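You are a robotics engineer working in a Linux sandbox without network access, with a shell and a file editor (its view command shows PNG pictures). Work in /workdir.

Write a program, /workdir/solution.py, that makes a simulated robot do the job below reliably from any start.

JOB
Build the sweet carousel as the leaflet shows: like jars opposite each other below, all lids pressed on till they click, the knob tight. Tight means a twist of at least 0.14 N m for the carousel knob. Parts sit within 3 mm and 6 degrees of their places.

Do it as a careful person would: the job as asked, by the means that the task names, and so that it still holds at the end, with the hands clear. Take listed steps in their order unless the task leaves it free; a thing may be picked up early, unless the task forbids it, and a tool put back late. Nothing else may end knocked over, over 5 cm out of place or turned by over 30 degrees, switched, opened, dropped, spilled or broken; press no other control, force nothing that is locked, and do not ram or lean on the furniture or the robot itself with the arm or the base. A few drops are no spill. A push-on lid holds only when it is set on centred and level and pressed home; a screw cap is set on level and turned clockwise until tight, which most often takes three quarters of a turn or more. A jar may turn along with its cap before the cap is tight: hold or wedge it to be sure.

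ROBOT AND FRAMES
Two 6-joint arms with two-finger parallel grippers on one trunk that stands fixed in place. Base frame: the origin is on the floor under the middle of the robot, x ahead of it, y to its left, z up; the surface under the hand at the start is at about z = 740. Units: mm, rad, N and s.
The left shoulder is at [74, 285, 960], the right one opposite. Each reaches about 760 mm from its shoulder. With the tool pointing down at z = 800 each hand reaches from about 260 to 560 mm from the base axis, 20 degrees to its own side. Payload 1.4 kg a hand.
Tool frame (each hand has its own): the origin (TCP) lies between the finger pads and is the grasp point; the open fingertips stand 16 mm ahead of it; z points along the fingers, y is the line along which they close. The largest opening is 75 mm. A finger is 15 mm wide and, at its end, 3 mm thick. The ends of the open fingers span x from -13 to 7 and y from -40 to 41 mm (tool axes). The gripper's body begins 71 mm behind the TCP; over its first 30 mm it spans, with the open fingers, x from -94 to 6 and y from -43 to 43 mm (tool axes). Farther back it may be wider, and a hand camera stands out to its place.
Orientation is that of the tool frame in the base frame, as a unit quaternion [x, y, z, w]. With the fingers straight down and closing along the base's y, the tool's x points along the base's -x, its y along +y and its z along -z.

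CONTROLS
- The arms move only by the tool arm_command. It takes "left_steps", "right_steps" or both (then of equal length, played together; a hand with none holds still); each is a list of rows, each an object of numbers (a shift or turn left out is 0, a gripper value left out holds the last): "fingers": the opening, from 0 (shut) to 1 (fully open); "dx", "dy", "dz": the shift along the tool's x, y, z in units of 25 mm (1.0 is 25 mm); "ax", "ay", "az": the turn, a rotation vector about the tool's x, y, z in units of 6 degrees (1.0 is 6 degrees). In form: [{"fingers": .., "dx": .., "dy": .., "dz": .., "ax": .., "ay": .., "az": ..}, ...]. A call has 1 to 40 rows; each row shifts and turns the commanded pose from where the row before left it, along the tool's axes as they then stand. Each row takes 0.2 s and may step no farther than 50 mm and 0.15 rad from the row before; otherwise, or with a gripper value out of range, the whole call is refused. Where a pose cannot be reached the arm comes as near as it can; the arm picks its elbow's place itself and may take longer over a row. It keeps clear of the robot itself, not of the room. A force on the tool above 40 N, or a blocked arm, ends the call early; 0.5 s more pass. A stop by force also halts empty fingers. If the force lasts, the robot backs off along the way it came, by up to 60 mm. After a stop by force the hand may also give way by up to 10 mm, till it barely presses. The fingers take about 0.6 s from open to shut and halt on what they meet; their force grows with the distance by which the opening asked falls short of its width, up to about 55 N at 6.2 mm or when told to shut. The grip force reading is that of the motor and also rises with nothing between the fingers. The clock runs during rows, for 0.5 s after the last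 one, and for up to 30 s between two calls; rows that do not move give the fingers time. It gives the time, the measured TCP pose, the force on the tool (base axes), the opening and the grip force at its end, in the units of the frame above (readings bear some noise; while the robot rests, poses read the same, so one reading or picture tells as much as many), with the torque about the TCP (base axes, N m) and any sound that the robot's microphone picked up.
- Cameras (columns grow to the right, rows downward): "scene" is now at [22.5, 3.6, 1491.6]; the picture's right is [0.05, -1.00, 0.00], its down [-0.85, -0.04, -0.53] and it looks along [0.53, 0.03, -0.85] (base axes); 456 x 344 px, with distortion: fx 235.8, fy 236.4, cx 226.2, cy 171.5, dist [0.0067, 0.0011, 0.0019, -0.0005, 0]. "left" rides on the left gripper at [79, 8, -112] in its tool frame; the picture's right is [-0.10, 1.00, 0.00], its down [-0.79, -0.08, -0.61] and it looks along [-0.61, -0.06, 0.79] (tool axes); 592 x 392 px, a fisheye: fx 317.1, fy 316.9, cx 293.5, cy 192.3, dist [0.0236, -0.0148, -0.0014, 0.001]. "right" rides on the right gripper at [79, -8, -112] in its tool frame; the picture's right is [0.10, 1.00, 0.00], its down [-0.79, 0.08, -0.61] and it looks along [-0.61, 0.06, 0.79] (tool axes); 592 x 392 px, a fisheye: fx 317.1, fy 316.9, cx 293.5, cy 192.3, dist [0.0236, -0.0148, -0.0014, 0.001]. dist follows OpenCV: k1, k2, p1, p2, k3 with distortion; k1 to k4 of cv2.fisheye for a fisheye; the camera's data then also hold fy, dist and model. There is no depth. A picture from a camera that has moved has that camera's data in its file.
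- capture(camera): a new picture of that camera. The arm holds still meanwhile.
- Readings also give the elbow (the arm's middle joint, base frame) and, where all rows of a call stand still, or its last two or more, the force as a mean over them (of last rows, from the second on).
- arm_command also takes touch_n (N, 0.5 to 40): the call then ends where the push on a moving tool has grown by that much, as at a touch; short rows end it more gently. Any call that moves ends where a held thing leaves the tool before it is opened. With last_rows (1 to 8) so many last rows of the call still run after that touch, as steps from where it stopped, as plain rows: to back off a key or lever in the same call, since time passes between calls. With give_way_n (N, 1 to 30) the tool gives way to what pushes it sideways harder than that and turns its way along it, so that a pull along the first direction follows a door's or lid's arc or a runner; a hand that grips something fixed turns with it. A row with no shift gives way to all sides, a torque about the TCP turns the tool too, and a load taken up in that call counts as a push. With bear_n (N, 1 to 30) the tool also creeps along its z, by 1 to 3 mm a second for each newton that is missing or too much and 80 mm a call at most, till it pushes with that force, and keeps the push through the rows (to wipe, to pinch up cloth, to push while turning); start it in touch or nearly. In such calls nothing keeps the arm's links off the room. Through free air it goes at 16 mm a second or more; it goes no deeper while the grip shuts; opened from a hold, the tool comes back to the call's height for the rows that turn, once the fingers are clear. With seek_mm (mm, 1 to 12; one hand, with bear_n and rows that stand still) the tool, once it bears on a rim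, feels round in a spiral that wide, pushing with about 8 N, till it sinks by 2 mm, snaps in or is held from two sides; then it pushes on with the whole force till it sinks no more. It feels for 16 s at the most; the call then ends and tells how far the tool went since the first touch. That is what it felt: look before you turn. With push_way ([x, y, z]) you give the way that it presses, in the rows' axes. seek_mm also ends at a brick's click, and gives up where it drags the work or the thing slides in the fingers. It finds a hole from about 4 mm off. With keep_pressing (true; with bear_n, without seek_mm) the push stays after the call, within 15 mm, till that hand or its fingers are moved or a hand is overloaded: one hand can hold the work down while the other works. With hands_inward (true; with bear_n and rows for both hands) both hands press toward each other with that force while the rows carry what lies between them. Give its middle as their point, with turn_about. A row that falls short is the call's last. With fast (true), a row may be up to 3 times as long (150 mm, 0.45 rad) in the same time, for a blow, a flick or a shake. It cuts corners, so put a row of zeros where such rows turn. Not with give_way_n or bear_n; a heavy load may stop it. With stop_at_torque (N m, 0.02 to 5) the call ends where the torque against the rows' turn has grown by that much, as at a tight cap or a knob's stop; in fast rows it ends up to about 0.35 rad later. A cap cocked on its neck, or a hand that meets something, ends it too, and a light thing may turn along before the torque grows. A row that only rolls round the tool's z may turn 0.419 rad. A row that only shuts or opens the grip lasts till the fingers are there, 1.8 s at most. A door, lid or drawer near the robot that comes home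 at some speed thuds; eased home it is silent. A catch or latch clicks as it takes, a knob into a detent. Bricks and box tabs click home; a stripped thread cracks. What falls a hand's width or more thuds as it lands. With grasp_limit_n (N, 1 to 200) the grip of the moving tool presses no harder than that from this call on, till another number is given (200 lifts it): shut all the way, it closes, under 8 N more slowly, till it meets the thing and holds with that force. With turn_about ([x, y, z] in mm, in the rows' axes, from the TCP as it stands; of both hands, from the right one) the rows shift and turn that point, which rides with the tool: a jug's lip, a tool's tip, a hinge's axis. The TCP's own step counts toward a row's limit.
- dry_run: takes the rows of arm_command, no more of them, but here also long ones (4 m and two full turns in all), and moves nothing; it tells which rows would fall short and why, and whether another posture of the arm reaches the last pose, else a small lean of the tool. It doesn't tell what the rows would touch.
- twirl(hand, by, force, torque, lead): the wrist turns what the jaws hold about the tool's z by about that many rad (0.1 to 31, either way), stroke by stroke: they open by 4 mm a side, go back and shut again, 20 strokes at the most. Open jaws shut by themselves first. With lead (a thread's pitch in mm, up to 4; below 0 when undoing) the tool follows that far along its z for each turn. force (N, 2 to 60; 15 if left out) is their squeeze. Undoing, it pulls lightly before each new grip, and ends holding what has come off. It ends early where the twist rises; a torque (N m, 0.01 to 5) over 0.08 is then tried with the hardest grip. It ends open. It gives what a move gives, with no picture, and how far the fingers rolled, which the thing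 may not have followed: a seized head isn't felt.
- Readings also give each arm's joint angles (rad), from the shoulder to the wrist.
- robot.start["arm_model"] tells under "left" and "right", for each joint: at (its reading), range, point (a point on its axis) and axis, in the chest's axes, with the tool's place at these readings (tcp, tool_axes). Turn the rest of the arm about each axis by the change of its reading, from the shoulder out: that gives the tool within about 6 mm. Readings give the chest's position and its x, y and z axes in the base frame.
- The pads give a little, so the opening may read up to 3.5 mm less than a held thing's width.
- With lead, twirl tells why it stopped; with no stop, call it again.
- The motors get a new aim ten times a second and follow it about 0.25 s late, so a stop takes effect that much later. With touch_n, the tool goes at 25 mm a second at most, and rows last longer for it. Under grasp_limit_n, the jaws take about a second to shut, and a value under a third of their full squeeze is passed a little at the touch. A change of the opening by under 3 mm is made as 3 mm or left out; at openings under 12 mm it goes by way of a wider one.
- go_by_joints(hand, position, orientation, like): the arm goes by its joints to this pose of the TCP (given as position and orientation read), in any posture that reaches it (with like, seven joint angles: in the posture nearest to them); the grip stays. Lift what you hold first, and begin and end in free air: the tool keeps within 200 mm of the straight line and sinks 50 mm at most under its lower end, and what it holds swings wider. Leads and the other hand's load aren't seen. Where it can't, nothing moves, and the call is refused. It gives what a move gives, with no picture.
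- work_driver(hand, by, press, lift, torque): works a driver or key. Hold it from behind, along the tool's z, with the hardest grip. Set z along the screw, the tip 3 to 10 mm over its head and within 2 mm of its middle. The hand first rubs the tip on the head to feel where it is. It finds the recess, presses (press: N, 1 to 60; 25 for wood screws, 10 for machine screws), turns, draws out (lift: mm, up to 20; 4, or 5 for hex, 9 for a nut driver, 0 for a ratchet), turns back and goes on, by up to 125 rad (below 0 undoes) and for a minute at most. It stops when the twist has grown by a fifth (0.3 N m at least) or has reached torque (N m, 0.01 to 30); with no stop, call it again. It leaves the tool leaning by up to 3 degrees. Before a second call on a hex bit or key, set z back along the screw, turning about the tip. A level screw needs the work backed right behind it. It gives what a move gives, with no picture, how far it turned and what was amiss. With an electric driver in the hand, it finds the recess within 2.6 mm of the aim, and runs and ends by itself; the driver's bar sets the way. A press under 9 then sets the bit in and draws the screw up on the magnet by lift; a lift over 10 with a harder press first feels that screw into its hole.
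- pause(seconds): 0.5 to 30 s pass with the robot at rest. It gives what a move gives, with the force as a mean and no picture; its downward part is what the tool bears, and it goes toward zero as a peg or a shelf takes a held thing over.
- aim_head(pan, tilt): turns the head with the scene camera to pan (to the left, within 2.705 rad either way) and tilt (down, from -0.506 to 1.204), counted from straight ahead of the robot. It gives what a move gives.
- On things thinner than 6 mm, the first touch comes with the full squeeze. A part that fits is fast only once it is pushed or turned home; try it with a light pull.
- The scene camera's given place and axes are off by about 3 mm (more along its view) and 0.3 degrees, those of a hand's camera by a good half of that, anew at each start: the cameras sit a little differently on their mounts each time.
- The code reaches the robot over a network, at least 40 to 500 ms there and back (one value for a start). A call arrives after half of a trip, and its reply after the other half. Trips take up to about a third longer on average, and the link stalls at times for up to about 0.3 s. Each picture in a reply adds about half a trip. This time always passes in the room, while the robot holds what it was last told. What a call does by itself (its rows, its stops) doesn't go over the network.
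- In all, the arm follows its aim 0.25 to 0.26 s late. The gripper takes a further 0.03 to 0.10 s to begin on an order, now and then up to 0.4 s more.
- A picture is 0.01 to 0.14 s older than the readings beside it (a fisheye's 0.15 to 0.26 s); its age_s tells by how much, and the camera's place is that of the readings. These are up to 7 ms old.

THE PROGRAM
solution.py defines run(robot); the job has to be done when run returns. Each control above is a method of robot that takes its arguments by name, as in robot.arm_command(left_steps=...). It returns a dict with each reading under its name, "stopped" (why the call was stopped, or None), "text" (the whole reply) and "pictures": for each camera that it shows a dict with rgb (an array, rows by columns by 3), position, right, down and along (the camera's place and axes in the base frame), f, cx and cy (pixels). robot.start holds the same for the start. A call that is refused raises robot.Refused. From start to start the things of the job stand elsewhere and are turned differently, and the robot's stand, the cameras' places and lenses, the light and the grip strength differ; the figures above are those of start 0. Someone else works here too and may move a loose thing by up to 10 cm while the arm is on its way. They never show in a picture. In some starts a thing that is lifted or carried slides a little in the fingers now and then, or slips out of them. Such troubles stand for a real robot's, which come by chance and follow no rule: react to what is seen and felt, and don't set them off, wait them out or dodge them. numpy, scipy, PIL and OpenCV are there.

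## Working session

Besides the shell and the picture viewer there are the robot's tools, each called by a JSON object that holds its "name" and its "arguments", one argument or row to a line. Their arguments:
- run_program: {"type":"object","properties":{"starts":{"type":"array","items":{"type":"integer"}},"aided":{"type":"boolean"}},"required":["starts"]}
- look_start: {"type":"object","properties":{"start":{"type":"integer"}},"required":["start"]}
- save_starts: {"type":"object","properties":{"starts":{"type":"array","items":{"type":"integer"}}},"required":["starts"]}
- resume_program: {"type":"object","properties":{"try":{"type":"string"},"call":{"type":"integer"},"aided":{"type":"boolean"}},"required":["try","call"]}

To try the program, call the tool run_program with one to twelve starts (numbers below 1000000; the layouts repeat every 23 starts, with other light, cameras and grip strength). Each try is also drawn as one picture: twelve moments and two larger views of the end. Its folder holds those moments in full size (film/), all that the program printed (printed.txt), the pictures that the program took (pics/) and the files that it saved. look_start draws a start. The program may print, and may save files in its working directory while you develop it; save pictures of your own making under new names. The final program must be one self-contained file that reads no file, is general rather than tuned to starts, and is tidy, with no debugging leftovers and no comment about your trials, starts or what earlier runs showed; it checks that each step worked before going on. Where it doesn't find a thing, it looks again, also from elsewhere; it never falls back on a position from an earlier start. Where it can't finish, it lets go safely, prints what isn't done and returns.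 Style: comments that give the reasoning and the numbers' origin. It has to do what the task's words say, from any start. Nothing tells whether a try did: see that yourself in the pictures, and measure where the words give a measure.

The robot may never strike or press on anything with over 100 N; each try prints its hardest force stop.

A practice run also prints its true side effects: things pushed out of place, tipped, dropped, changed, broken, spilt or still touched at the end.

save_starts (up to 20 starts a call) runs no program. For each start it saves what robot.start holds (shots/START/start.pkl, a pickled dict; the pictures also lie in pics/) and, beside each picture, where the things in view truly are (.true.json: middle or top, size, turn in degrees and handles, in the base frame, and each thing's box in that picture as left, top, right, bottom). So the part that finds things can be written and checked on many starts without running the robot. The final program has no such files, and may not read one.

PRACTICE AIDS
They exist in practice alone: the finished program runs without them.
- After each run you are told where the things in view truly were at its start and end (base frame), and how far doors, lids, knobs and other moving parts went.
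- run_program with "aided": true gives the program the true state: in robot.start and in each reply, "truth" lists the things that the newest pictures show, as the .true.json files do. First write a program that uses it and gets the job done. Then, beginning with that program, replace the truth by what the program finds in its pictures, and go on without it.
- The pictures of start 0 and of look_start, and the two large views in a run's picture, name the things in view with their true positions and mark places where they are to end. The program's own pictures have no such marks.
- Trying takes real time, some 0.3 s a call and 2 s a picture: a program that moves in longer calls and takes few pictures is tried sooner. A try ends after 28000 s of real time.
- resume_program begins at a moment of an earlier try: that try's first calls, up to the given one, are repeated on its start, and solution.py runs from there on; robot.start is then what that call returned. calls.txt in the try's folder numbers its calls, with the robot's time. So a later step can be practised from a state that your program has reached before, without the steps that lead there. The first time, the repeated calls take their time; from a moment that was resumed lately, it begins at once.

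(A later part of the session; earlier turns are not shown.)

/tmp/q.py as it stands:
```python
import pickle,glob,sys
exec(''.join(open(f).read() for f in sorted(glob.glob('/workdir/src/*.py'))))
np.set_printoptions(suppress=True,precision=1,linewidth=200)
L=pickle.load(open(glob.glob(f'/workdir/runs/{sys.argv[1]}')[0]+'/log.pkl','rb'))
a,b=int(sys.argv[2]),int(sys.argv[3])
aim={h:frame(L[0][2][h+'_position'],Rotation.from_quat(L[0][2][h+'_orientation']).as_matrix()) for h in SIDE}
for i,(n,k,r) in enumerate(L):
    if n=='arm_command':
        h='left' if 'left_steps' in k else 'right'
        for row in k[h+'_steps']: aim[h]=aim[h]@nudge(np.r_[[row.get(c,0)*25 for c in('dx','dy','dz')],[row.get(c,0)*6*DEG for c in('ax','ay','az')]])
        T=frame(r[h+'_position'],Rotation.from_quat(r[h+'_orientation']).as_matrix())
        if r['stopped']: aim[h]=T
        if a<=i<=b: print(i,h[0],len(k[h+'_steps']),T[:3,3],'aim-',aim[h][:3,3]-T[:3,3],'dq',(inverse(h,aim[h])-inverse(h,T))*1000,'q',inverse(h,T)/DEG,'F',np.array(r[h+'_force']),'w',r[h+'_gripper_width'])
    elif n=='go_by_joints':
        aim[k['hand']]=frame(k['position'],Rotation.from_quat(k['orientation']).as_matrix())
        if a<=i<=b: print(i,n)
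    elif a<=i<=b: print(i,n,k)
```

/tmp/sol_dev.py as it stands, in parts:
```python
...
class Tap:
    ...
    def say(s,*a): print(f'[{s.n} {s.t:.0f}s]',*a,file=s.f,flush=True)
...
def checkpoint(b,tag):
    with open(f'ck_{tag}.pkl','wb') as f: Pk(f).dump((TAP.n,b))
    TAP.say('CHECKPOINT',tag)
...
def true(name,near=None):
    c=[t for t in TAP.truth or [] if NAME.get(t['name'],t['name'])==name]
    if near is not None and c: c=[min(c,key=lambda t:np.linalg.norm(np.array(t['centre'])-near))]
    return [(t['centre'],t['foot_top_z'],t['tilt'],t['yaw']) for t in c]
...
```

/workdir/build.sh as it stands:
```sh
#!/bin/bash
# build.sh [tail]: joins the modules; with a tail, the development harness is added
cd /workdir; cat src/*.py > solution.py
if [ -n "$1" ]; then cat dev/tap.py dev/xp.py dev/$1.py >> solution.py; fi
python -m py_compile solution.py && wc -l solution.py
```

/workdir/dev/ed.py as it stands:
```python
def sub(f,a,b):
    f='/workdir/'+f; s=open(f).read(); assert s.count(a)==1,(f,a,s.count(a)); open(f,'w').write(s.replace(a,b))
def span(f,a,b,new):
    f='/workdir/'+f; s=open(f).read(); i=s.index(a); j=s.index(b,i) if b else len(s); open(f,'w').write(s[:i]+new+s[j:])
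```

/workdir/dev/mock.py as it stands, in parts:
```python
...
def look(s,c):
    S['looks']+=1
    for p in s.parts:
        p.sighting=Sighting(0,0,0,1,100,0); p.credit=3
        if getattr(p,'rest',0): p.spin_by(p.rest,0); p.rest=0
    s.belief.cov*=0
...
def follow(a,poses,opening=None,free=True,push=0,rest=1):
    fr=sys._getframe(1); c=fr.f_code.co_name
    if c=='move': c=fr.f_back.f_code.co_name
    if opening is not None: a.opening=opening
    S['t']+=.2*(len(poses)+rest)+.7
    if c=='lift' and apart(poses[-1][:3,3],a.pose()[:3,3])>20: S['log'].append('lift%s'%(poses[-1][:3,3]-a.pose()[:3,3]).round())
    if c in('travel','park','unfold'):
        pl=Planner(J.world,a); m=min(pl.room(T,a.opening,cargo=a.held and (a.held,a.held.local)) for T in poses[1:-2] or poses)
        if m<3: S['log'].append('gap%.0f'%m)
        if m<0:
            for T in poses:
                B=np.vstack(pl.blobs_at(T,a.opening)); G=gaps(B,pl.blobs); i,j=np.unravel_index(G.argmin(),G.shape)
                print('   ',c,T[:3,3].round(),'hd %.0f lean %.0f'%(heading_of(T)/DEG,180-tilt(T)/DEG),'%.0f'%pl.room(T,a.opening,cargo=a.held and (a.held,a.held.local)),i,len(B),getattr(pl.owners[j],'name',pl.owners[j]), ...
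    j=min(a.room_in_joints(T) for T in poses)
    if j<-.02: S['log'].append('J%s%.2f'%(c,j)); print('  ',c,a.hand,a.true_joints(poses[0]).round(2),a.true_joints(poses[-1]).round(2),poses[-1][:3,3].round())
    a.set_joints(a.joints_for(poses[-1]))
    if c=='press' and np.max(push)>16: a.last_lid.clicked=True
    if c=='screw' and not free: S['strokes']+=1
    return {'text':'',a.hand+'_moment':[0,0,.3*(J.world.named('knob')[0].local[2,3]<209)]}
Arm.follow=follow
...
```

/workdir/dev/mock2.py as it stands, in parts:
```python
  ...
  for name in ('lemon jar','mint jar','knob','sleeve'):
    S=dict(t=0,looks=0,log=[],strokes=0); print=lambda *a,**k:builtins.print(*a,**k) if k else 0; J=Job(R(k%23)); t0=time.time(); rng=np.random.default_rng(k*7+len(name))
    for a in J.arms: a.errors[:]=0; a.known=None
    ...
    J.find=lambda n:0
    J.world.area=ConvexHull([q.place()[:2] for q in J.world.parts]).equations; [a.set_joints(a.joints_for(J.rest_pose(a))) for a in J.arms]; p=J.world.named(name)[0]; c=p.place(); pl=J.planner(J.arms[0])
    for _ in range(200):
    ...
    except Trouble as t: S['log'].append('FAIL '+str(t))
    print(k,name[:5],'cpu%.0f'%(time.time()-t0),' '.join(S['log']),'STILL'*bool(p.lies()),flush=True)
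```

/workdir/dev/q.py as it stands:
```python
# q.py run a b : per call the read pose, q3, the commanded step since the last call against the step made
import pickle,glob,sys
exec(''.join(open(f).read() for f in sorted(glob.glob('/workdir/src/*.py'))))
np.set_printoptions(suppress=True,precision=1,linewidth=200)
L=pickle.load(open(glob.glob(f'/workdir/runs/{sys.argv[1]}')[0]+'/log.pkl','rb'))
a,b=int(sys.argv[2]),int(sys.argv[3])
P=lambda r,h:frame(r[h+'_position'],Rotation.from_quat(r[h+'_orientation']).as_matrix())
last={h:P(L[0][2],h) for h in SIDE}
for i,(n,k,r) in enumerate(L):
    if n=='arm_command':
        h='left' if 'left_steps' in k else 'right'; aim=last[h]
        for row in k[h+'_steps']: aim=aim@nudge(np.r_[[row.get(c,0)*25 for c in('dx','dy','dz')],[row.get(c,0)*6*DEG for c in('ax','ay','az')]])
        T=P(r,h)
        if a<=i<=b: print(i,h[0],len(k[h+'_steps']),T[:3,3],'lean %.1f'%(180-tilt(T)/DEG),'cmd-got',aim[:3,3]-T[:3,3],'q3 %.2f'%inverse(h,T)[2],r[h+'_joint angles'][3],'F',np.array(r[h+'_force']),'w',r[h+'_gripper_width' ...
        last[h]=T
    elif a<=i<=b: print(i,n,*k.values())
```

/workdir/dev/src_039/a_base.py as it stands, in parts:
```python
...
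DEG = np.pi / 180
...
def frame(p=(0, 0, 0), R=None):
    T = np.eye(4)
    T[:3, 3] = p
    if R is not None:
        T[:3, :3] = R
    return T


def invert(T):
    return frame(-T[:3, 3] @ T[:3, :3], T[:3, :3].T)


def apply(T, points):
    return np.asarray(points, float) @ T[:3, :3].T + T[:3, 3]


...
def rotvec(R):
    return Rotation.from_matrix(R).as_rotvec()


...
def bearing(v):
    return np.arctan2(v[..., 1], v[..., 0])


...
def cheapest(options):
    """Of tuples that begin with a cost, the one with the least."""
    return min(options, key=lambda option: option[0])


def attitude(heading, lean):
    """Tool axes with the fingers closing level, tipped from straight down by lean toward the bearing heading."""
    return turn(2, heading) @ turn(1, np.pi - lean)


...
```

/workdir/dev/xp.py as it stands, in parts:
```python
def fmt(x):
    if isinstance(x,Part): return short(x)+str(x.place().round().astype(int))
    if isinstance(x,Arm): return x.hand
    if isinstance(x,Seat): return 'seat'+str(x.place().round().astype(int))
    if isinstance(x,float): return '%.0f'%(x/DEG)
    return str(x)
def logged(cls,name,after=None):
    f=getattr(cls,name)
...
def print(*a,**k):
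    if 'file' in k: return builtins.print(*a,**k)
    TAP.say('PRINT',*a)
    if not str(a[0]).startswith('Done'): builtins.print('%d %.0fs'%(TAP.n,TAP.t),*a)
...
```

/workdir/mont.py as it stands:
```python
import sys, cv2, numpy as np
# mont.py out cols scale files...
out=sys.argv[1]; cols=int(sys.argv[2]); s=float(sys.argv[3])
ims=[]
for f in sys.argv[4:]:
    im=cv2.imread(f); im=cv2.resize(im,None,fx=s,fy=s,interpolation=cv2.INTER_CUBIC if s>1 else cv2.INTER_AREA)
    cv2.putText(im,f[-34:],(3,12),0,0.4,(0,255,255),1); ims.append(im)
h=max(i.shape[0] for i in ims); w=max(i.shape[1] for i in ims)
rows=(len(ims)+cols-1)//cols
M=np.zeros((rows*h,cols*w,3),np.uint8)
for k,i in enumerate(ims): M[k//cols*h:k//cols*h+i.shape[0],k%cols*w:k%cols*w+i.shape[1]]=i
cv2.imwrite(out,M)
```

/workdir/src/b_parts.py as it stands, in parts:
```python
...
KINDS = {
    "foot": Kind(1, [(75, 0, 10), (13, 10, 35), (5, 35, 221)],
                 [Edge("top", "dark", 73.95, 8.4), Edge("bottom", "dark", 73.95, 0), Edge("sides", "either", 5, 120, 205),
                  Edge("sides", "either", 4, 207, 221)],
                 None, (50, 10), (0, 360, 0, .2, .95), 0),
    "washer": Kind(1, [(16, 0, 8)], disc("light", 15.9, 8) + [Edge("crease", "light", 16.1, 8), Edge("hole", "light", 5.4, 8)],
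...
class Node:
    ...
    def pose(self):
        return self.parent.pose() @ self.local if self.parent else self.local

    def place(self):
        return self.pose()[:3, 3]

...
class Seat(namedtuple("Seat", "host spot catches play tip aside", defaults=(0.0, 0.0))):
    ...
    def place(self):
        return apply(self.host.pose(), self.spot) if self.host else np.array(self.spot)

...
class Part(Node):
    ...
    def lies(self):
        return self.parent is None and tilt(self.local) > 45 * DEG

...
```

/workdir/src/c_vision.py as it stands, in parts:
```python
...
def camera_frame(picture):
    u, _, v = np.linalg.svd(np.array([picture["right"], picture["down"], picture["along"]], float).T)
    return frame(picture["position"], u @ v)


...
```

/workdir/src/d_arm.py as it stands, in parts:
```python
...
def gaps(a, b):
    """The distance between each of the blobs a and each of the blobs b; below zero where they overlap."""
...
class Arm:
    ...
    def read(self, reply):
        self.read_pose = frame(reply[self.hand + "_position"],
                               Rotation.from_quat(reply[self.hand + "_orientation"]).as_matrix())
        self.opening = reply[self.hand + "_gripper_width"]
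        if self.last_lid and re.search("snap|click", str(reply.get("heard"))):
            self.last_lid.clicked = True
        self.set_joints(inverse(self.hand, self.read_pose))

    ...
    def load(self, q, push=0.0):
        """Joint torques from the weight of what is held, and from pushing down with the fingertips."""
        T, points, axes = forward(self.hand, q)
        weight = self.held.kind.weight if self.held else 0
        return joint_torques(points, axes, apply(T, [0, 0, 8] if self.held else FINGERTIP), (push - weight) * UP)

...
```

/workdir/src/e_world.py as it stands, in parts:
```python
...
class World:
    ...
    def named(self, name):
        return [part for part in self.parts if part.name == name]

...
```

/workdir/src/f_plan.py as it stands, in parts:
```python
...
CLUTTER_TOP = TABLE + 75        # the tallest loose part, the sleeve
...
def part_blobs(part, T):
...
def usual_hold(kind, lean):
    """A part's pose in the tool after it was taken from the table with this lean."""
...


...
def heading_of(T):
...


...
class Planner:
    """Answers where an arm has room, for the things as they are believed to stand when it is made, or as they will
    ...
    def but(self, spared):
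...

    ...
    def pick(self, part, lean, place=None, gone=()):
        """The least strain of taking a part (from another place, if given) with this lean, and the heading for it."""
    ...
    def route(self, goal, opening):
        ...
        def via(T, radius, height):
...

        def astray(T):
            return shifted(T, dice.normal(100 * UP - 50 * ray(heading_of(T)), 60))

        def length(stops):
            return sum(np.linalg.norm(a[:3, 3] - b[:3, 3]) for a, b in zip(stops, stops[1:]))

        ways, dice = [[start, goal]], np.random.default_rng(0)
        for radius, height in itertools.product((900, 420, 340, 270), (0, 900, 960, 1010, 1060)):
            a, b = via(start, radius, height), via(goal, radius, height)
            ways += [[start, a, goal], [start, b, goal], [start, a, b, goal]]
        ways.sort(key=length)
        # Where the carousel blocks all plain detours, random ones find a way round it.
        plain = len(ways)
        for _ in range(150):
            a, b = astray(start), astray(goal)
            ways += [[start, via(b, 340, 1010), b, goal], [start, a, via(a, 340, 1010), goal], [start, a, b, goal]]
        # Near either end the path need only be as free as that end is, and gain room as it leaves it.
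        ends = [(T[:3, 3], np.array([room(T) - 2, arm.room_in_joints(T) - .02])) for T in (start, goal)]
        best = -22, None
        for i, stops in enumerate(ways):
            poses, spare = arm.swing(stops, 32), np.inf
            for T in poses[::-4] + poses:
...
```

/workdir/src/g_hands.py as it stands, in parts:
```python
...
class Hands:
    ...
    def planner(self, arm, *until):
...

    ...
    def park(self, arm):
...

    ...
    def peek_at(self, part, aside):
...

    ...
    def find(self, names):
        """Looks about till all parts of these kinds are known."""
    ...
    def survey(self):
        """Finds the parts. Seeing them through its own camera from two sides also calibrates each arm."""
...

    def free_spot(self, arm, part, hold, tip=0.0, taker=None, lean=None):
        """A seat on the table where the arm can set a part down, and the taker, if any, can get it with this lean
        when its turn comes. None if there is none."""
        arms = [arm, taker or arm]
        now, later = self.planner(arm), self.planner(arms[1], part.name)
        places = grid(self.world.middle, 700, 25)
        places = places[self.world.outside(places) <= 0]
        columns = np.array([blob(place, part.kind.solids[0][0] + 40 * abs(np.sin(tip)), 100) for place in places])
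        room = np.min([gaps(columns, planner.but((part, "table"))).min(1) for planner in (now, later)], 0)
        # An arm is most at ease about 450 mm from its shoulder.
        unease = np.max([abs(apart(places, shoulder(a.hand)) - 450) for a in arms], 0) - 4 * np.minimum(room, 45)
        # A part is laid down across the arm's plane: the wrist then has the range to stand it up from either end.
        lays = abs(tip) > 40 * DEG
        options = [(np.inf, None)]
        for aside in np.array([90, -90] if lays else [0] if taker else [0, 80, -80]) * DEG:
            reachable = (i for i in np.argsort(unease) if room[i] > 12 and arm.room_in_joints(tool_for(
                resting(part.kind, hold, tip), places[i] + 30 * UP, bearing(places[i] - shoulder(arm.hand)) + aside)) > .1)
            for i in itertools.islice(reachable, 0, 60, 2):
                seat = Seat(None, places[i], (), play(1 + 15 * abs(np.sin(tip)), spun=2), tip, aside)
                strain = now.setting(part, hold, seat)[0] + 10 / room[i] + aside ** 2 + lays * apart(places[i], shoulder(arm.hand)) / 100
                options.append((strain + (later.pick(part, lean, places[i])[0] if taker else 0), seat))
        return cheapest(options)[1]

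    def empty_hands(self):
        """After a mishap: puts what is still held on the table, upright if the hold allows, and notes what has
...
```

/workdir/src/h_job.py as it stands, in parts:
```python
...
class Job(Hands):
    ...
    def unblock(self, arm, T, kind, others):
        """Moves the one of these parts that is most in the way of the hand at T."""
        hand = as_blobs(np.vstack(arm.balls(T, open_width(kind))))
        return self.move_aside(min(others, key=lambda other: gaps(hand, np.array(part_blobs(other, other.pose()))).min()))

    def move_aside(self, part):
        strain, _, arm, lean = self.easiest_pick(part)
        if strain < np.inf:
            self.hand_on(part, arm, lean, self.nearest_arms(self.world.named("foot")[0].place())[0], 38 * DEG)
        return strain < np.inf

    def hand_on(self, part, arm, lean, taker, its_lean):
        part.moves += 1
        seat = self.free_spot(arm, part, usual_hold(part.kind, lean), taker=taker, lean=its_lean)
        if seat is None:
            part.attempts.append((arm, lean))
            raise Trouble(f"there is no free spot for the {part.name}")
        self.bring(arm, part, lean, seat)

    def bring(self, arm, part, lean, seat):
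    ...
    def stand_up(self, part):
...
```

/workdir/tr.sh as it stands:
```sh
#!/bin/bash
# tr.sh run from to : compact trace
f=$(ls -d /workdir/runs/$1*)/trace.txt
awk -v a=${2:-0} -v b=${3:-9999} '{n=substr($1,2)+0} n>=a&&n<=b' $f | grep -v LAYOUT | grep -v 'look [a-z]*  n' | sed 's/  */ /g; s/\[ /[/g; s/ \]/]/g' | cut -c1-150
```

```bash
cd /workdir; cat > /tmp/e6.py <<'EOF'
from ed import *
f='src/g_hands.py'
sub(f,'''tip=0.0, taker=None, lean=None):
        """A seat on the table where the arm can set a part down, and the taker, if any, can get it with this lean
        when its turn comes. None if there is none."""''','''tip=0.0, taker=None, lean=None, shunned=()):
        """A seat on the table, clear of the shunned blobs, where the arm can set a part down, and the taker, if any,
        can get it with this lean when its turn comes. None if there is none."""''')
sub(f,'''        room = np.min([gaps(columns, planner.but((part, "table"))).min(1) for planner in (now, later)], 0)
''','''        room = gaps(columns, np.vstack([now.but((part, "table")), later.but((part, "table")), *shunned])).min(1)
''')
f='src/h_job.py'
sub(f,'''        return self.move_aside(min(others, key=lambda other: gaps(hand, np.array(part_blobs(other, other.pose()))).min()))
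''','''        other = min(others, key=lambda other: gaps(hand, np.array(part_blobs(other, other.pose()))).min())
        return self.move_aside(other, hand[hand[:, 2] - hand[:, 5] < CLUTTER_TOP + 10])
''')
sub(f,'def move_aside(self, part):','def move_aside(self, part, shunned=()):')
sub(f,'[0], 38 * DEG)\n        return strain','[0], 38 * DEG, shunned)\n        return strain')
sub(f,'def hand_on(self, part, arm, lean, taker, its_lean):','def hand_on(self, part, arm, lean, taker, its_lean, shunned=()):')
sub(f,'taker=taker, lean=its_lean)','0.0, taker, its_lean, shunned)')
sub('dev/mock2.py',"equations; [","equations; K=list(KINDS); J.world.parts=[q for q in J.world.parts if q.name=='foot' or K.index(q.name)>=K.index(name)]; J.planner=lambda arm,*u:Planner(J.world,arm,*(u or (name,))); [")
sub('dev/mock2.py',"print(k,name[:5]","builtins.print(k,name[:5]")
sub('dev/mock2.py',"if k else 0","if 0 else 0")
sub('dev/mock2.py',"p=J.world.named(name)[0]; c=p.place();","p=J.world.named(name)[0]; c=p.place(); S['log'].append('');")
sub('dev/xp.py',"    return str(x)\n","    return str(x)[:20]\n")
EOF
PYTHONPATH=dev python /tmp/e6.py; ./build.sh; tail -8 /tmp/m2.txt | cut -c1-150
export OMP_NUM_THREADS=1; (timeout 550 python dev/mock2.py 0 1 2 3 4 5 12 13 14 15 > /tmp/m1.txt 2>&1 &  timeout 550 python dev/mock2.py 6 7 8 9 10 11 16 17 18 19 > /tmp/m2.txt 2>&1; wait); cat /tmp/m1.txt /tmp/m2.txt | sed 's/lift\[[^]]*\] //g; s/lean/L/g; s/tip/t/g' | grep "STILL\|Error" | cut -c1-190; cat /tmp/m1.txt /tmp/m2.txt | wc -l
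```

```text
2320 solution.py
  File "sol", line 1971, in hand_on
  File "<string>", line 42, in g
  File "sol", line 1979, in bring
  File "sol", line 1652, in take
  File "sol", line 1613, in reach
  File "sol", line 1499, in travel
  File "<string>", line 32, in follow
IndexError: list index out of range
IndexError: list index out of range
IndexError: list index out of range
22
```

```bash
cd /workdir; sed -i "s/\.3\*(J.world.named('knob')\[0\].local\[2,3\]<209)/.3*(c=='screw' and J.world.named('knob')[0].local[2,3]<209)/" dev/mock.py
export OMP_NUM_THREADS=1; (timeout 550 python dev/mock2.py 0 1 2 3 4 5 12 13 14 15 > /tmp/m1.txt 2>&1 &  timeout 550 python dev/mock2.py 6 7 8 9 10 11 16 17 18 19 > /tmp/m2.txt 2>&1; wait); cat /tmp/m1.txt /tmp/m2.txt | sed 's/lift\[[^]]*\] //g; s/lean/L/g; s/tip/t/g' | grep "STILL\|Error" | cut -c1-190; cat /tmp/m1.txt /tmp/m2.txt | wc -l
```

```text
2 knob cpu1 r226 b105: FAIL no arm can pick the fallen knob up STILL
2 sleev cpu0 r471 b-178: FAIL no arm can pick the fallen sleeve up STILL
3 sleev cpu0 r666 b-112: FAIL no arm can pick the fallen sleeve up STILL
5 lemon cpu0 r696 b84: FAIL no arm can pick the fallen lemon jar up STILL
5 sleev cpu0 r609 b84: FAIL no arm can pick the fallen sleeve up STILL
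12 sleev cpu0 r696 b129: FAIL no arm can pick the fallen sleeve up STILL
13 lemon cpu18 r600 b142: l r442 hd83 L0 t-90 | FAIL the left arm has no free way STILL
14 sleev cpu0 r694 b-140: FAIL no arm can pick the fallen sleeve up STILL
8 lemon cpu8 r551 b110: r r470 hd90 L0 t-90 | FAIL the right arm has no free way STILL
8 sleev cpu0 r461 b-122: FAIL no arm can pick the fallen sleeve up STILL
10 knob cpu0 r418 b58: FAIL no arm can pick the fallen knob up STILL
11 mint  cpu0 r561 b-160: FAIL no arm can pick the fallen mint jar up STILL
17 sleev cpu0 r590 b96: FAIL no arm can pick the fallen sleeve up STILL
18 sleev cpu0 r640 b167: FAIL no arm can pick the fallen sleeve up STILL
19 sleev cpu0 r579 b-81: FAIL no arm can pick the fallen sleeve up STILL
78
```

```bash
cd /workdir; cat > /tmp/e7.py <<'EOF'
from ed import *
f='src/f_plan.py'
sub(f,'''        def astray(T):''','''        def unwound(T):
            return frame(T[:3, 3], attitude(bearing(T[:3, 3] - hub), 35 * DEG))

        def astray(T):''')
sub(f,'''        ways.sort(key=length)
''','''        ways.sort(key=length)
        # Between two far-turned holds of the wrist, the short way round may lead through its stops.
        ways += [[start, unwound(via(start, 340, height)), unwound(via(goal, 340, height)), goal] for height in (930, 1010)]
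''')
EOF
PYTHONPATH=dev python /tmp/e7.py
cat > dev/t17.py <<'EOF'
def main(robot):
    job=TAP.job=Job(robot); job.survey(); checkpoint(job,'0'); w=job.world; rng=np.random.default_rng(int(robot.start['left_position'][0]*10))
    for name in ('lemon jar','knob','mint jar','sleeve','grape jar'):
        try:
            job.empty_hands(); job.find([name])
            c,arm,lean,part=cheapest((job.planner(a).pick(p,l*DEG)[0]+(50-l)/10,a,l*DEG,p) for a in job.arms for p in w.named(name) for l in (50,44,38) if not p.lies())
            seat=job.free_spot(arm,part,usual_hold(part.kind,lean),58*DEG)
            if seat is None: print('no spot',name); continue
            job.bring(arm,part,lean,seat._replace(aside=seat.aside*rng.uniform(-.3,1)))
            TAP.say('DROPPED',name); checkpoint(job,name[:2])
        except (Trouble,robot.Refused) as t: print('setup',name,t); continue
        n=0
        for i in range(8):
            try:
                job.empty_hands(); job.find([name])
                L=[p for p in w.named(name) if p.lies()]
                if not L: break
                n+=1; p=L[0]; TAP.say('LIES',apply(p.pose(),[0,0,p.kind.solids[-1][2]/2]),'dir %.0f'%(bearing(p.pose()[:3,2])/DEG),'ev %.1f'%p.way_round,true(name)); job.stand_up(p)
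            except (Trouble,robot.Refused) as t: print(name,t)
        [job.park(a) for a in job.arms]; w.look('scene'); job.peek_at(part,0)
        print(name,'rounds',n,'tilts',[t[2] for t in true(name)])
EOF
./build.sh t17
```

```text
2458 solution.py
```

{"name": "run_program", "arguments": {
  "starts": [0,45,11],
  "aided": true
}}

```text
start 0: the program ran to its end; ended at 616 s after 226 calls; force stops 0; side effects: sc sleeve on the floor; picture: runs/042_start0/film.png
truly, at the start (base frame, mm): carousel foot middle [530.0, -7.0, 850.0], turned -87.0 degrees; nylon washer middle [340.0, 21.0, 744.0], turned 62.0 degrees; large carousel tier middle [510.0, 402.0, 755.0], turned -21.0 degrees; lemon drop jar middle [576.0, 141.0, 774.0], turned -69.0 degrees; grape drop jar middle [609.0, -131.0, 774.0], turned -95.0 degrees; lemon drop jar middle [499.0, -400.0, 774.0], turned -90.0 degrees; grape drop jar middle [559.0, -501.0, 774.0], turned 8.0 degrees; small carousel tier middle [363.0, 173.0, 770.0], turned -90.0 degrees; mint drop jar middle [589.0, -389.0, 768.0], turned -18.0 degrees; mint drop jar middle [530.0, -186.0, 768.0], turned 95.0 degrees; mint drop jar middle [350.0, -338.0, 768.0], turned 18.0 degrees; spindle sleeve middle [310.0, -91.0, 777.0], turned 125.0 degrees; large jar lid middle [397.0, -143.0, 747.0], turned -179.0 degrees; large jar lid middle [512.0, -280.0, 747.0], turned -71.0 degrees; large jar lid middle [425.0, -243.0, 747.0], turned 22.0 degrees; large jar lid middle [354.0, -422.0, 747.0], turned 66.0 degrees
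truly, at the end (base frame, mm): carousel foot middle [530.0, -7.0, 850.0], turned -87.0 degrees; nylon washer middle [340.0, 21.0, 744.0], turned 62.0 degrees; large carousel tier middle [510.0, 402.0, 755.0], turned -21.0 degrees; lemon drop jar middle [540.0, 199.0, 774.0], turned -106.0 degrees; grape drop jar middle [609.0, -131.0, 774.0], turned -95.0 degrees; lemon drop jar middle [499.0, -400.0, 774.0], turned -90.0 degrees; grape drop jar middle [588.0, -224.0, 774.0], turned 33.0 degrees; small carousel tier middle [363.0, 173.0, 770.0], turned -90.0 degrees; mint drop jar middle [589.0, -389.0, 768.0], turned -18.0 degrees; mint drop jar middle [488.0, -175.0, 768.0], turned 92.0 degrees; mint drop jar middle [350.0, -338.0, 768.0], turned 18.0 degrees; large jar lid middle [397.0, -143.0, 747.0], turned -179.0 degrees; large jar lid middle [512.0, -280.0, 747.0], turned -71.0 degrees; large jar lid middle [424.0, -241.0, 747.0], turned 22.0 degrees; large jar lid middle [354.0, -422.0, 747.0], turned 66.0 degrees; small jar lid middle [319.0, -162.0, 747.0], turned -179.0 degrees
46 144s lemon jar rounds 1 tilts [0, 0]
83 247s knob rounds 1 tilts []
118 333s mint jar rounds 1 tilts [0, 0, 0]
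155 443s sleeve the fingers closed to 0 mm on the sleeve
163 459s sleeve the fingers closed to 0 mm on the sleeve
171 475s sleeve the fingers closed to 1 mm on the sleeve
179 491s sleeve the fingers closed to 1 mm on the sleeve
187 507s sleeve the fingers closed to 0 mm on the sleeve
191 516s sleeve rounds 8 tilts [90]
226 615s grape jar rounds 1 tilts [0, 0]

start 45: the program ran to its end; ended at 520 s after 213 calls; force stops 0; side effects: none; picture: runs/042_start45/film.png
truly, at the start (base frame, mm): carousel foot middle [463.0, 184.0, 850.0], turned -89.0 degrees; nylon washer middle [336.0, 187.0, 744.0], turned 2.0 degrees; large carousel tier middle [393.0, 620.0, 755.0], turned 89.0 degrees; lemon drop jar middle [510.0, 48.0, 774.0], turned -95.0 degrees; grape drop jar middle [542.0, -183.0, 774.0], turned 160.0 degrees; lemon drop jar middle [547.0, -87.0, 774.0], turned 4.0 degrees; grape drop jar middle [423.0, 61.0, 774.0], turned -91.0 degrees; small carousel tier middle [402.0, 379.0, 770.0], turned -104.0 degrees; mint drop jar middle [445.0, -34.0, 768.0], turned 6.0 degrees; mint drop jar middle [598.0, -304.0, 768.0], turned -89.0 degrees; mint drop jar middle [286.0, -25.0, 768.0], turned 94.0 degrees; spindle sleeve middle [350.0, 237.0, 777.0], turned -124.0 degrees; large jar lid middle [256.0, 223.0, 747.0], turned -88.0 degrees; large jar lid middle [366.0, -34.0, 747.0], turned -108.0 degrees; large jar lid middle [425.0, -140.0, 747.0], turned 32.0 degrees; large jar lid middle [306.0, -263.0, 747.0], turned -147.0 degrees
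truly, at the end (base frame, mm): carousel foot middle [463.0, 184.0, 850.0], turned -89.0 degrees; nylon washer middle [336.0, 187.0, 744.0], turned 2.0 degrees; large carousel tier middle [393.0, 620.0, 755.0], turned 89.0 degrees; lemon drop jar middle [510.0, 48.0, 774.0], turned -95.0 degrees; grape drop jar middle [583.0, -188.0, 774.0], turned 159.0 degrees; lemon drop jar middle [539.0, -82.0, 774.0], turned 8.0 degrees; grape drop jar middle [423.0, 61.0, 774.0], turned -91.0 degrees; small carousel tier middle [337.0, 403.0, 770.0], turned -103.0 degrees; mint drop jar middle [445.0, -34.0, 768.0], turned 6.0 degrees; mint drop jar middle [576.0, -287.0, 768.0], turned -77.0 degrees; mint drop jar middle [286.0, -25.0, 768.0], turned 94.0 degrees; spindle sleeve middle [600.0, 237.0, 777.0], turned 79.0 degrees; large jar lid middle [256.0, 223.0, 747.0], turned -88.0 degrees; large jar lid middle [366.0, -34.0, 747.0], turned -108.0 degrees; large jar lid middle [425.0, -140.0, 747.0], turned 32.0 degrees; large jar lid middle [306.0, -263.0, 747.0], turned -147.0 degrees
24 85s setup lemon jar the right arm was stopped: stopped in row 7 (right hand): the held thing left the tool; the commanded pose is now the measured one
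96 246s knob rounds 4 tilts []
130 328s mint jar rounds 1 tilts [0, 0, 0]
179 441s sleeve rounds 1 tilts [180]
213 520s grape jar rounds 1 tilts [0, 0]

start 11: the program ran to its end; ended at 602 s after 211 calls; force stops 0; side effects: none; picture: runs/042_start11/film.png
truly, at the start (base frame, mm): carousel foot middle [403.0, 474.0, 850.0], turned -45.0 degrees; nylon washer middle [353.0, 241.0, 744.0], turned -66.0 degrees; large carousel tier middle [101.0, 752.0, 755.0], turned 21.0 degrees; lemon drop jar middle [598.0, 422.0, 774.0], turned -129.0 degrees; grape drop jar middle [498.0, 304.0, 774.0], turned -113.0 degrees; lemon drop jar middle [655.0, 314.0, 774.0], turned -39.0 degrees; grape drop jar middle [661.0, 114.0, 774.0], turned -109.0 degrees; small carousel tier middle [190.0, 510.0, 770.0], turned -41.0 degrees; mint drop jar middle [506.0, 561.0, 768.0], turned -130.0 degrees; mint drop jar middle [741.0, 266.0, 768.0], turned -125.0 degrees; mint drop jar middle [573.0, 345.0, 768.0], turned -54.0 degrees; spindle sleeve middle [521.0, 437.0, 777.0], turned 39.0 degrees; large jar lid middle [403.0, 206.0, 747.0], turned -131.0 degrees; large jar lid middle [293.0, 398.0, 747.0], turned -146.0 degrees; large jar lid middle [587.0, 230.0, 747.0], turned 21.0 degrees; large jar lid middle [449.0, 119.0, 747.0], turned -14.0 degrees
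truly, at the end (base frame, mm): carousel foot middle [403.0, 474.0, 850.0], turned -45.0 degrees; nylon washer middle [353.0, 241.0, 744.0], turned -66.0 degrees; large carousel tier middle [101.0, 752.0, 755.0], turned 21.0 degrees; lemon drop jar middle [598.0, 422.0, 774.0], turned -129.0 degrees; grape drop jar middle [450.0, 284.0, 774.0], turned -115.0 degrees; lemon drop jar middle [655.0, 348.0, 774.0], turned -43.0 degrees; grape drop jar middle [661.0, 114.0, 774.0], turned -109.0 degrees; small carousel tier middle [190.0, 510.0, 770.0], turned -41.0 degrees; mint drop jar middle [506.0, 561.0, 768.0], turned -130.0 degrees; mint drop jar middle [668.0, 260.0, 768.0], turned -104.0 degrees; mint drop jar middle [573.0, 345.0, 768.0], turned -54.0 degrees; spindle sleeve middle [577.0, 137.0, 777.0], turned -12.0 degrees; large jar lid middle [403.0, 206.0, 747.0], turned -131.0 degrees; large jar lid middle [293.0, 398.0, 747.0], turned -146.0 degrees; large jar lid middle [587.0, 230.0, 747.0], turned 21.0 degrees; large jar lid middle [449.0, 119.0, 747.0], turned -14.0 degrees
56 178s lemon jar rounds 1 tilts [0, 0]
91 272s knob rounds 1 tilts []
127 376s mint jar rounds 1 tilts [0, 0, 0]
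177 522s sleeve rounds 2 tilts [0]
211 602s grape jar rounds 1 tilts [0, 0]
```

```bash
cd /workdir; ./tr.sh 042_start0 119 165 | cut -c1-170; echo; ./tr.sh 042_start45 24 96 | grep -v "look\|inspect" | cut -c1-170; grep -h "LIES" runs/042*/trace.txt | sed 's/  */ /g' | cut -c1-75
```

```text
[123 346s] reach right miss [-0.2 -0.3 -0.9] hd 22 down 50 q3 2.78 err[-0.5 3. 0.5] t0
[127 357s] look right ss0:0.7/0 n 13
[127 357s] inspect [-45.9 2.9 39.6] sd 0.00 tilt 57.7 err[0.2 1.7 0.6] t58 
[129 362s] lower [-47.3 2.5 6.4] hd -17 q3 2.22
[130 364s] TEXT heard: thud
[131 366s] lose ss0[240 -245 740]
[131 366s] DROPPED sleeve
[131 366s] CHECKPOINT sl
[132 366s] look scene ss0:0.9/0*173 n 14
[134 382s] look right ss0:0.5/4 n 10
[134 382s] LIES [257.6 -454.3 750.7] dir -89 ev 0.0 [([205.0, -105.0, 10.0], [-3.0, 24.0], 90, 86.0)]
[134 382s] stand_up ss0[257 -417 751]
[136 388s] look right ss0:0.0/0 n 4
[136 388s] lose ss0[257 -417 751]
[136 388s] reach right miss [-90.4 -10.7 -45.7] hd 31 down 66 q3 1.69 
[137 388s] look scene ss0:0.9/0*11 n 20
[139 399s] look right ss0:0.6/3 n 10
[139 399s] LIES [257.8 -453.4 750.8] dir -90 ev 0.0 [([205.0, -105.0, 10.0], [-3.0, 24.0], 90, 86.0)]
[139 399s] stand_up ss0[258 -416 751]
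[141 405s] look right ss0:0.0/0 n 4
[141 405s] lose ss0[258 -416 751]
[141 405s] reach right miss [-90.5 -10. -46.4] hd 30 down 66 q3 1.71 
[142 405s] look scene ss0:0.8/0*37 n 20
[144 418s] LIES [258.3 -414.6 750.9] dir -91 ev 0.0 [([205.0, -105.0, 10.0], [-3.0, 24.0], 90, 86.0)]
[144 418s] stand_up ss0[259 -377 751]
[146 424s] look right ss0:0.9/0*19 n 8
[146 424s] reach right miss [-19.7 -18.4 -90.2] hd -66 down 24 q3 1.90 
[147 424s] look scene ss0:0.8/6*18 n 20
[147 424s] LIES [257.3 -418.2 750.8] dir -91 ev 0.0 [([205.0, -105.0, 10.0], [-3.0, 24.0], 90, 86.0)]
[147 424s] stand_up ss0[258 -381 751]
[151 433s] look right ss0:0.5/0 n 7
[152 436s] reach right miss [1.3 0.6 0.6] hd -68 down 24 q3 2.04 
[155 443s] PRINT sleeve the fingers closed to 0 mm on the sleeve
[155 443s] LIES [261.2 -420. 750.7] dir -90 ev 0.0 [([205.0, -105.0, 10.0], [-3.0, 24.0], 90, 86.0)]
[155 443s] stand_up ss0[261 -382 751]
[157 446s] look right ss0:0.8/0*5 n 8
[159 449s] look right ss0:0.6/0 n 6
[160 452s] reach right miss [1.4 1.1 -0.3] hd -67 down 24 q3 2.01 
[163 459s] PRINT sleeve the fingers closed to 0 mm on the sleeve
[163 459s] LIES [261.4 -425.9 750.7] dir -90 ev 0.0 [([205.0, -105.0, 10.0], [-3.0, 24.0], 90, 86.0)]
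[163 459s] stand_up ss0[261 -388 751]

[24 85s] TEXT stopped in row 7 (right hand): the held thing left the tool; the commanded pose is now the measured one
[24 85s] PRINT setup lemon jar the right arm was stopped: stopped in row 7 (right hand): the held thing left the tool; the commanded pose is now the m
[25 86s] lose lj0[540 -87 805]
[25 86s] bring left kk0[333 115 740] 50 seat[279 112 740]
[31 106s] reach left miss [-0.4 0.6 0.9] hd 0 down 50 q3 2.79 
[37 123s] lower [-15.3 -13. 8.3] hd 83 q3 2.17
[39 126s] lose kk0[263 99 740]
[39 126s] DROPPED knob
[39 126s] CHECKPOINT kn
[44 135s] LIES [277.7 114.2 753.1] dir 43 ev 0.0 []
[44 135s] stand_up kk0[266 103 751]
[61 156s] reach left miss [-0.8 -0. 0.6] hd -95 down 21 q3 2.19 
[67 170s] lower [1.2 -24.4 11.6] hd -83 q3 1.03
[69 174s] lose kk0[555 312 740]
[72 180s] LIES [548.6 327.6 752.9] dir -82 ev 0.0 []
[72 180s] stand_up kk0[546 343 751]
[74 189s] reach left miss [0.7 2.5 -22.7] hd -82 down 29 q3 0.66 
[74 189s] LIES [549.4 328.1 752.] dir -77 ev 0.0 []
[74 189s] stand_up kk0[546 344 751]
[76 193s] reach left miss [46.6 5.7 -92.3] hd 99 down 21 q3 0.99 
[77 193s] lose st0[409 379 740]
[79 200s] LIES [553.6 327.8 753.5] dir 101 ev 0.0 []
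[79 200s] stand_up kk0[557 312 753]
[84 214s] reach left miss [0.5 -0.6 -0.6] hd 99 down 31 q3 0.93 
[90 230s] lower [2.6 0.6 -1.] hd 7 q3 2.16
[96 246s] PRINT knob rounds 4 tilts []
[96 246s] bring right mj1[600 -305 740] 50 seat[429 -263 740]
[29 92s] LIES [532. 227.8 767. ] dir 78 ev 66.1 [([532.0, 224.0, 767.0], [7
[66 200s] LIES [ 290.4 -253.4 752.3] dir 16 ev 0.0 []
[101 287s] LIES [ 330.1 -239.3 763.1] dir 17 ev 61.7 [([589.0, -389.0, 768.
[134 382s] LIES [ 257.6 -454.3 750.7] dir -89 ev 0.0 [([205.0, -105.0, 10.0
[139 399s] LIES [ 257.8 -453.4 750.8] dir -90 ev 0.0 [([205.0, -105.0, 10.0
[144 418s] LIES [ 258.3 -414.6 750.9] dir -91 ev 0.0 [([205.0, -105.0, 10.0
[147 424s] LIES [ 257.3 -418.2 750.8] dir -91 ev 0.0 [([205.0, -105.0, 10.0
[155 443s] LIES [ 261.2 -420. 750.7] dir -90 ev 0.0 [([205.0, -105.0, 10.0]
[163 459s] LIES [ 261.4 -425.9 750.7] dir -90 ev 0.0 [([205.0, -105.0, 10.0
[171 475s] LIES [ 261.2 -427.2 750.7] dir -90 ev 0.0 [([205.0, -105.0, 10.0
[179 491s] LIES [ 261.2 -428.9 750.7] dir -90 ev 0.0 [([205.0, -105.0, 10.0
[209 559s] LIES [311.1 -74.6 767.3] dir -27 ev 79.8 [([609.0, -131.0, 774.0
[38 123s] LIES [298.2 668.6 767.2] dir 33 ev 18.1 [([598.0, 422.0, 774.0], 
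[72 217s] LIES [324.5 312.1 753.9] dir -55 ev 0.0 []
[110 321s] LIES [298. 657.4 763.2] dir 92 ev 28.5 [([506.0, 561.0, 768.0], 
[145 428s] LIES [292.3 289.9 752. ] dir -112 ev 0.0 [([293.0, 290.0, 750.0]
[157 458s] LIES [345.3 303.5 751.1] dir 70 ev 0.0 [([346.0, 303.0, 750.0], 
[193 555s] LIES [496.1 297.7 767. ] dir 22 ev 24.3 [([497.0, 298.0, 767.0],
[44 135s] LIES [277.7 114.2 753.1] dir 43 ev 0.0 []
[72 180s] LIES [548.6 327.6 752.9] dir -82 ev 0.0 []
[74 189s] LIES [549.4 328.1 752. ] dir -77 ev 0.0 []
[79 200s] LIES [553.6 327.8 753.5] dir 101 ev 0.0 []
[113 285s] LIES [ 434.1 -280.9 763. ] dir -66 ev 40.3 [([445.0, -34.0, 768.
[149 383s] LIES [488.5 424.7 750.8] dir 136 ev 0.0 [([483.0, 426.0, 750.0],
[196 479s] LIES [ 476.5 -273.6 767.1] dir -23 ev 32.8 [([474.0, -273.0, 767
```

```bash
cd /workdir; python mont.py v/a.png 3 0.55 runs/042_start0/o132.jpg runs/042_start0/o134.jpg runs/042_start0/o146.jpg runs/042_start45/o072.jpg runs/042_start45/o074.jpg runs/042_start45/o076.jpg runs/042_start11/o145.jpg runs/042_start45/o149.jpg runs/042_start11/o157.jpg; ./tr.sh 042_start45 40 61 | cut -c1-120
```

```text
[40 126s] look scene lt0:0.0/0 lj0:0.9/0*5 n 15
[42 133s] look left kk0:1.0/0*12 n 9
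[44 135s] LIES [277.7 114.2 753.1] dir 43 ev 0.0 []
[44 135s] stand_up kk0[266 103 751]
[61 156s] reach left miss [-0.8 -0. 0.6] hd -95 down 21 q3 2.19 
```

View /workdir/v/a.png

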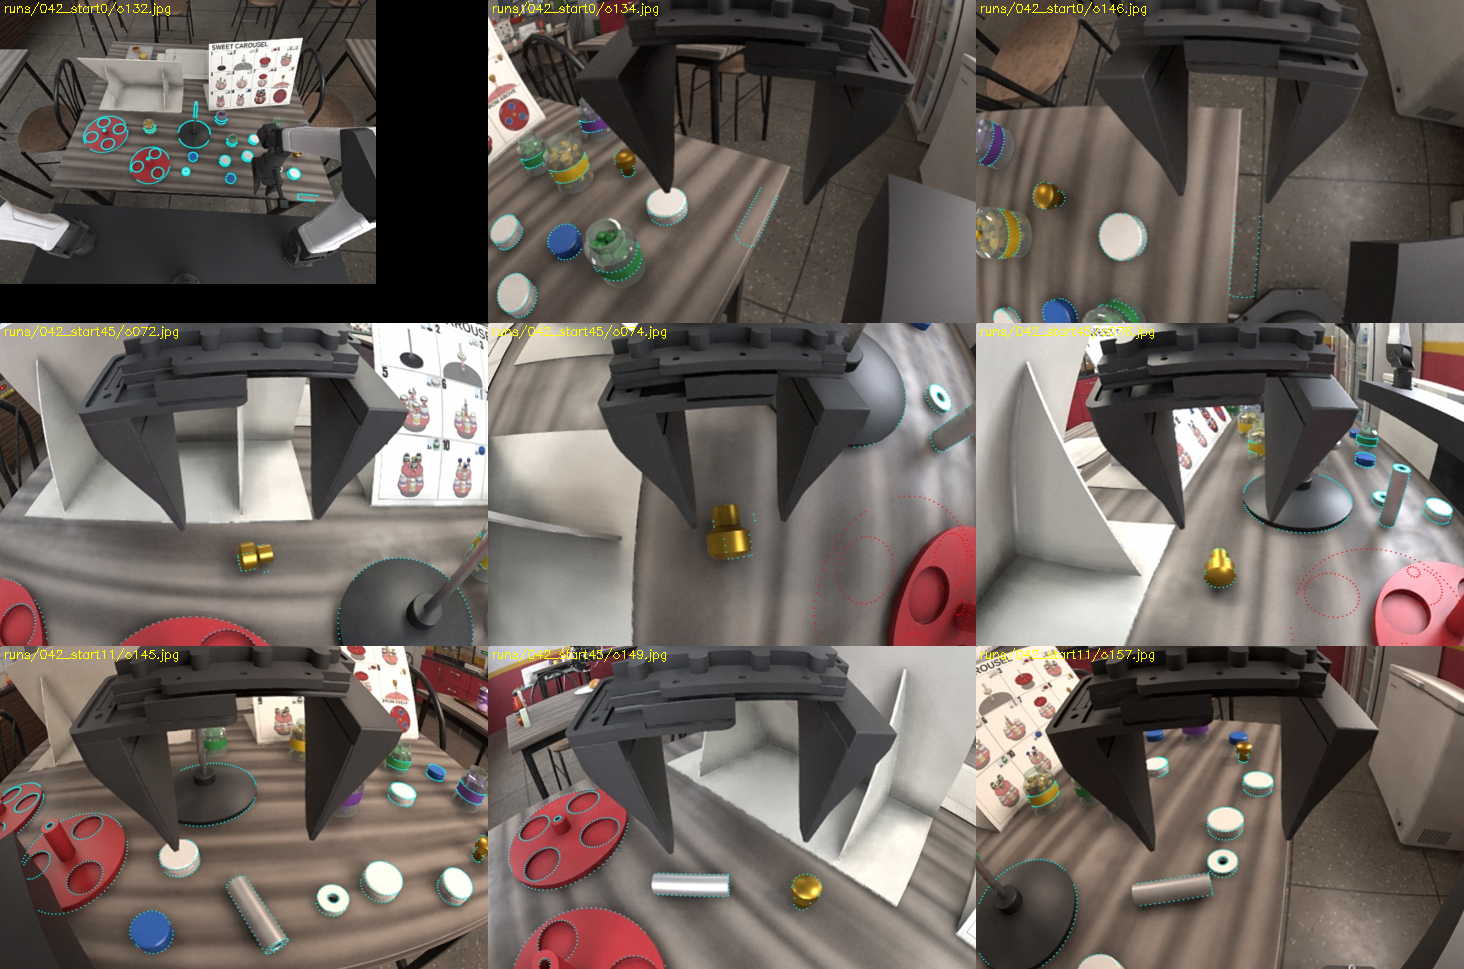

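```bash
cd /workdir; python dev/q.py 042_start45 44 61 | cut -c1-130; cat dev/easel.py
```

```text
44 capture left
45 l 27 [317.8 155.4 852.7] lean 18.1 cmd-got [-2.3  0.4 -5.6] q3 2.01 2.011 F [-2.3  0.6 -0.2] w 48.0 
46 capture left
47 pause 0.5
48 capture left
49 pause 0.5
50 capture left
51 pause 0.5
52 capture left
53 l 6 [285.5 126.7 789.1] lean 20.5 cmd-got [-5.6 -0.4 -2.3] q3 2.17 2.173 F [1.  0.2 1.1] w 48.0 
54 capture left
55 pause 0.5
56 capture left
57 pause 0.5
58 capture left
59 pause 0.5
60 capture left
61 l 5 [284.6 126.1 763.7] lean 21.2 cmd-got [3.  1.8 0.4] q3 2.19 2.187 F [-1.6 -0.1  1.1] w 48.0 
import pickle,glob,sys
exec(''.join(open(f).read() for f in sorted(glob.glob('/workdir/src/*.py'))))
from scipy.optimize import least_squares
np.set_printoptions(suppress=True,precision=1,linewidth=200)
S=pickle.load(open('dev/scenes.pkl','rb')); B=Belief()
def shot(k): return Shot(S[k],Node(B,None,camera_frame(S[k]),np.zeros(6)))
def pt(n,s,d):
    W,X,H,D,r,rh,rx=d
    return dict(top=(X,s*W/2,H),hinge=(0,s*W/2,0),base=(D,s*W/2,0),rt=(X*rh/H,s*r,rh),rb=(rx,s*r,2),rh=(0,s*r,2))[n]
O=[(0,(85,35-110),0,[('top',-1,48,872),('top',1,805,900),('hinge',1,826,1078),('base',1,813,1272),('base',-1,211,1247),('rt',-1,252,937),('rb',-1,335,1235),('rh',-1,388,1065),('rt',1,669,948),('rb',1,691,1255),('rh',1,715,1072)]),
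(0,(85,35-110),1,[('top',1,1008,769),('top',-1,1692,724),('hinge',-1,1596,1203),('hinge',1,1008,1254),('base',1,970,1063)]),
(14,(100,40),0,[('top',1,612,223),('hinge',1,650,402),('base',-1,28,605),('rt',-1,52,286),('rb',-1,157,590),('rt',1,481,280),('rb',1,521,585)]),
(14,(100,40),1,[('top',1,812,85),('top',-1,1512,70),('hinge',-1,1412,556),('hinge',1,812,569),('base',1,801,379)])]
sh={k:shot(k) for k in (0,14)}
def res(x):
    r=[]
    for i,(k,o,_,P) in enumerate(O):
        p=x[7+3*i:10+3*i]; T=frame([p[0],p[1],TABLE],turn(2,p[2]*DEG))
        r+=list((sh[k].project(apply(T,[pt(n,s,x[:7]) for n,s,_,_ in P]))-(np.array([q[2:] for q in P])/6-.5+o)).ravel())
    return r
f=least_squares(res,[370,100,270,170,110,200,160,800,300,180,680,-300,0,800,300,180,680,-300,0]); print(f.x,np.std(f.fun),abs(f.fun).max())
```

```bash
cd /workdir; python - <<'EOF'
import pickle,glob
exec(''.join(open(f).read() for f in sorted(glob.glob('/workdir/src/*.py'))))
np.set_printoptions(suppress=True,precision=2,linewidth=200)
L=pickle.load(open('runs/042_start45/log.pkl','rb'))
P=lambda r,h:frame(r[h+'_position'],Rotation.from_quat(r[h+'_orientation']).as_matrix())
T=P(L[0][2],'left'); M=invert(T)@camera_frame(L[0][2]['pictures']['left'])
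for i,(n,k,r) in enumerate(L[:96]):
    if 'left_position' in r: T=P(r,'left')
    if n=='capture' and k['camera']=='left' and i not in (48,50,56,58):
        C=camera_frame(r['pictures']['left']); D=invert(T)@C
        print(i,'hd %.0f'%(heading_of(T)/DEG),D[:3,3]-M[:3,3],(C-T@M)[:3,3],rotvec(M[:3,:3].T@D[:3,:3])/DEG,rotvec(C[:3,:3]@(T@M)[:3,:3].T)/DEG)
EOF
```

```text
5 hd -7 [-0.34 -0.28  0.36] [ 0.35 -0.33 -0.3 ] [-0.09  0.01  0.07] [ 0.03 -0.1  -0.04]
7 hd -16 [-0.69  0.03  0.16] [ 0.69 -0.16  0.03] [-0.01 -0.    0.09] [ 0.06 -0.04 -0.06]
16 hd -36 [-0.91 -0.51  0.04] [ 0.43 -0.94  0.12] [0.1  0.09 0.05] [0.14 0.01 0.03]
28 hd -35 [-1.65 -0.61  0.19] [ 0.64 -1.24  1.08] [-0.05  0.02  0.09] [ 0.04 -0.09  0.  ]
30 hd -35 [-1.38 -0.49 -0.15] [ 0.37 -0.89  1.11] [0.   0.04 0.05] [ 0.04 -0.03  0.03]
35 hd 40 [0.03 0.92 0.21] [-0.64  0.67 -0.17] [-0.02  0.    0.09] [ 0.05  0.01 -0.08]
42 hd -46 [-0.73 -0.65  0.44] [ 0.04 -0.97 -0.45] [-0.    0.01  0.12] [ 0.05 -0.06 -0.09]
44 hd -46 [-0.62 -0.52  0.39] [ 0.06 -0.8  -0.4 ] [ 0.03 -0.02  0.03] [ 0.03  0.01 -0.03]
46 hd -138 [-2.48 -0.09  0.73] [-1.99 -1.65  0.07] [ 0.06 -0.03  0.08] [-0.   -0.08 -0.07]
52 hd -138 [-2.57 -0.02  0.66] [-1.99 -1.75  0.17] [0.07 0.   0.08] [-0.01 -0.1  -0.05]
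54 hd -140 [-2.63 -0.21  0.83] [-2.24 -1.62  0.15] [ 0.06 -0.06  0.14] [-0.04 -0.1  -0.12]
60 hd -140 [-2.54 -0.43  0.85] [-2.33 -1.4   0.11] [0.02 0.06 0.12] [-0.1  -0.09 -0.01]
65 hd -80 [-1.6  -0.71  0.44] [-0.43 -1.75  0.06] [ 0.05 -0.01 -0.05] [0.05 0.05 0.02]
72 hd 3 [-0.22  0.15  0.53] [ 0.31  0.18 -0.47] [-0.09 -0.    0.1 ] [ 0.07 -0.09 -0.07]
74 hd -84 [-1.25 -0.84  0.12] [-0.74 -1.15 -0.64] [-0.01  0.05  0.02] [-0.01 -0.05 -0.01]
76 hd -79 [-1.82 -0.49  0.62] [-0.11 -1.98  0.12] [0.06 0.04 0.06] [ 0.07 -0.06  0.  ]
79 hd -0 [-0.33 -0.54  0.01] [ 0.32 -0.54  0.04] [0.   0.13 0.08] [ 0.15 -0.02  0.04]
81 hd -261 [-1.25  1.42  0.46] [-1.56  0.63 -0.97] [0.05 0.02 0.03] [-0.05  0.02 -0.03]
83 hd -262 [-0.93  1.64  0.45] [-1.74  0.33 -0.8 ] [-0.04 -0.07 -0.01] [ 0.05 -0.07 -0.  ]
88 hd 11 [-1.37  0.28 -0.31] [0.47 0.33 1.31] [-0.02 -0.03  0.12] [ 0.12  0.   -0.03]
```

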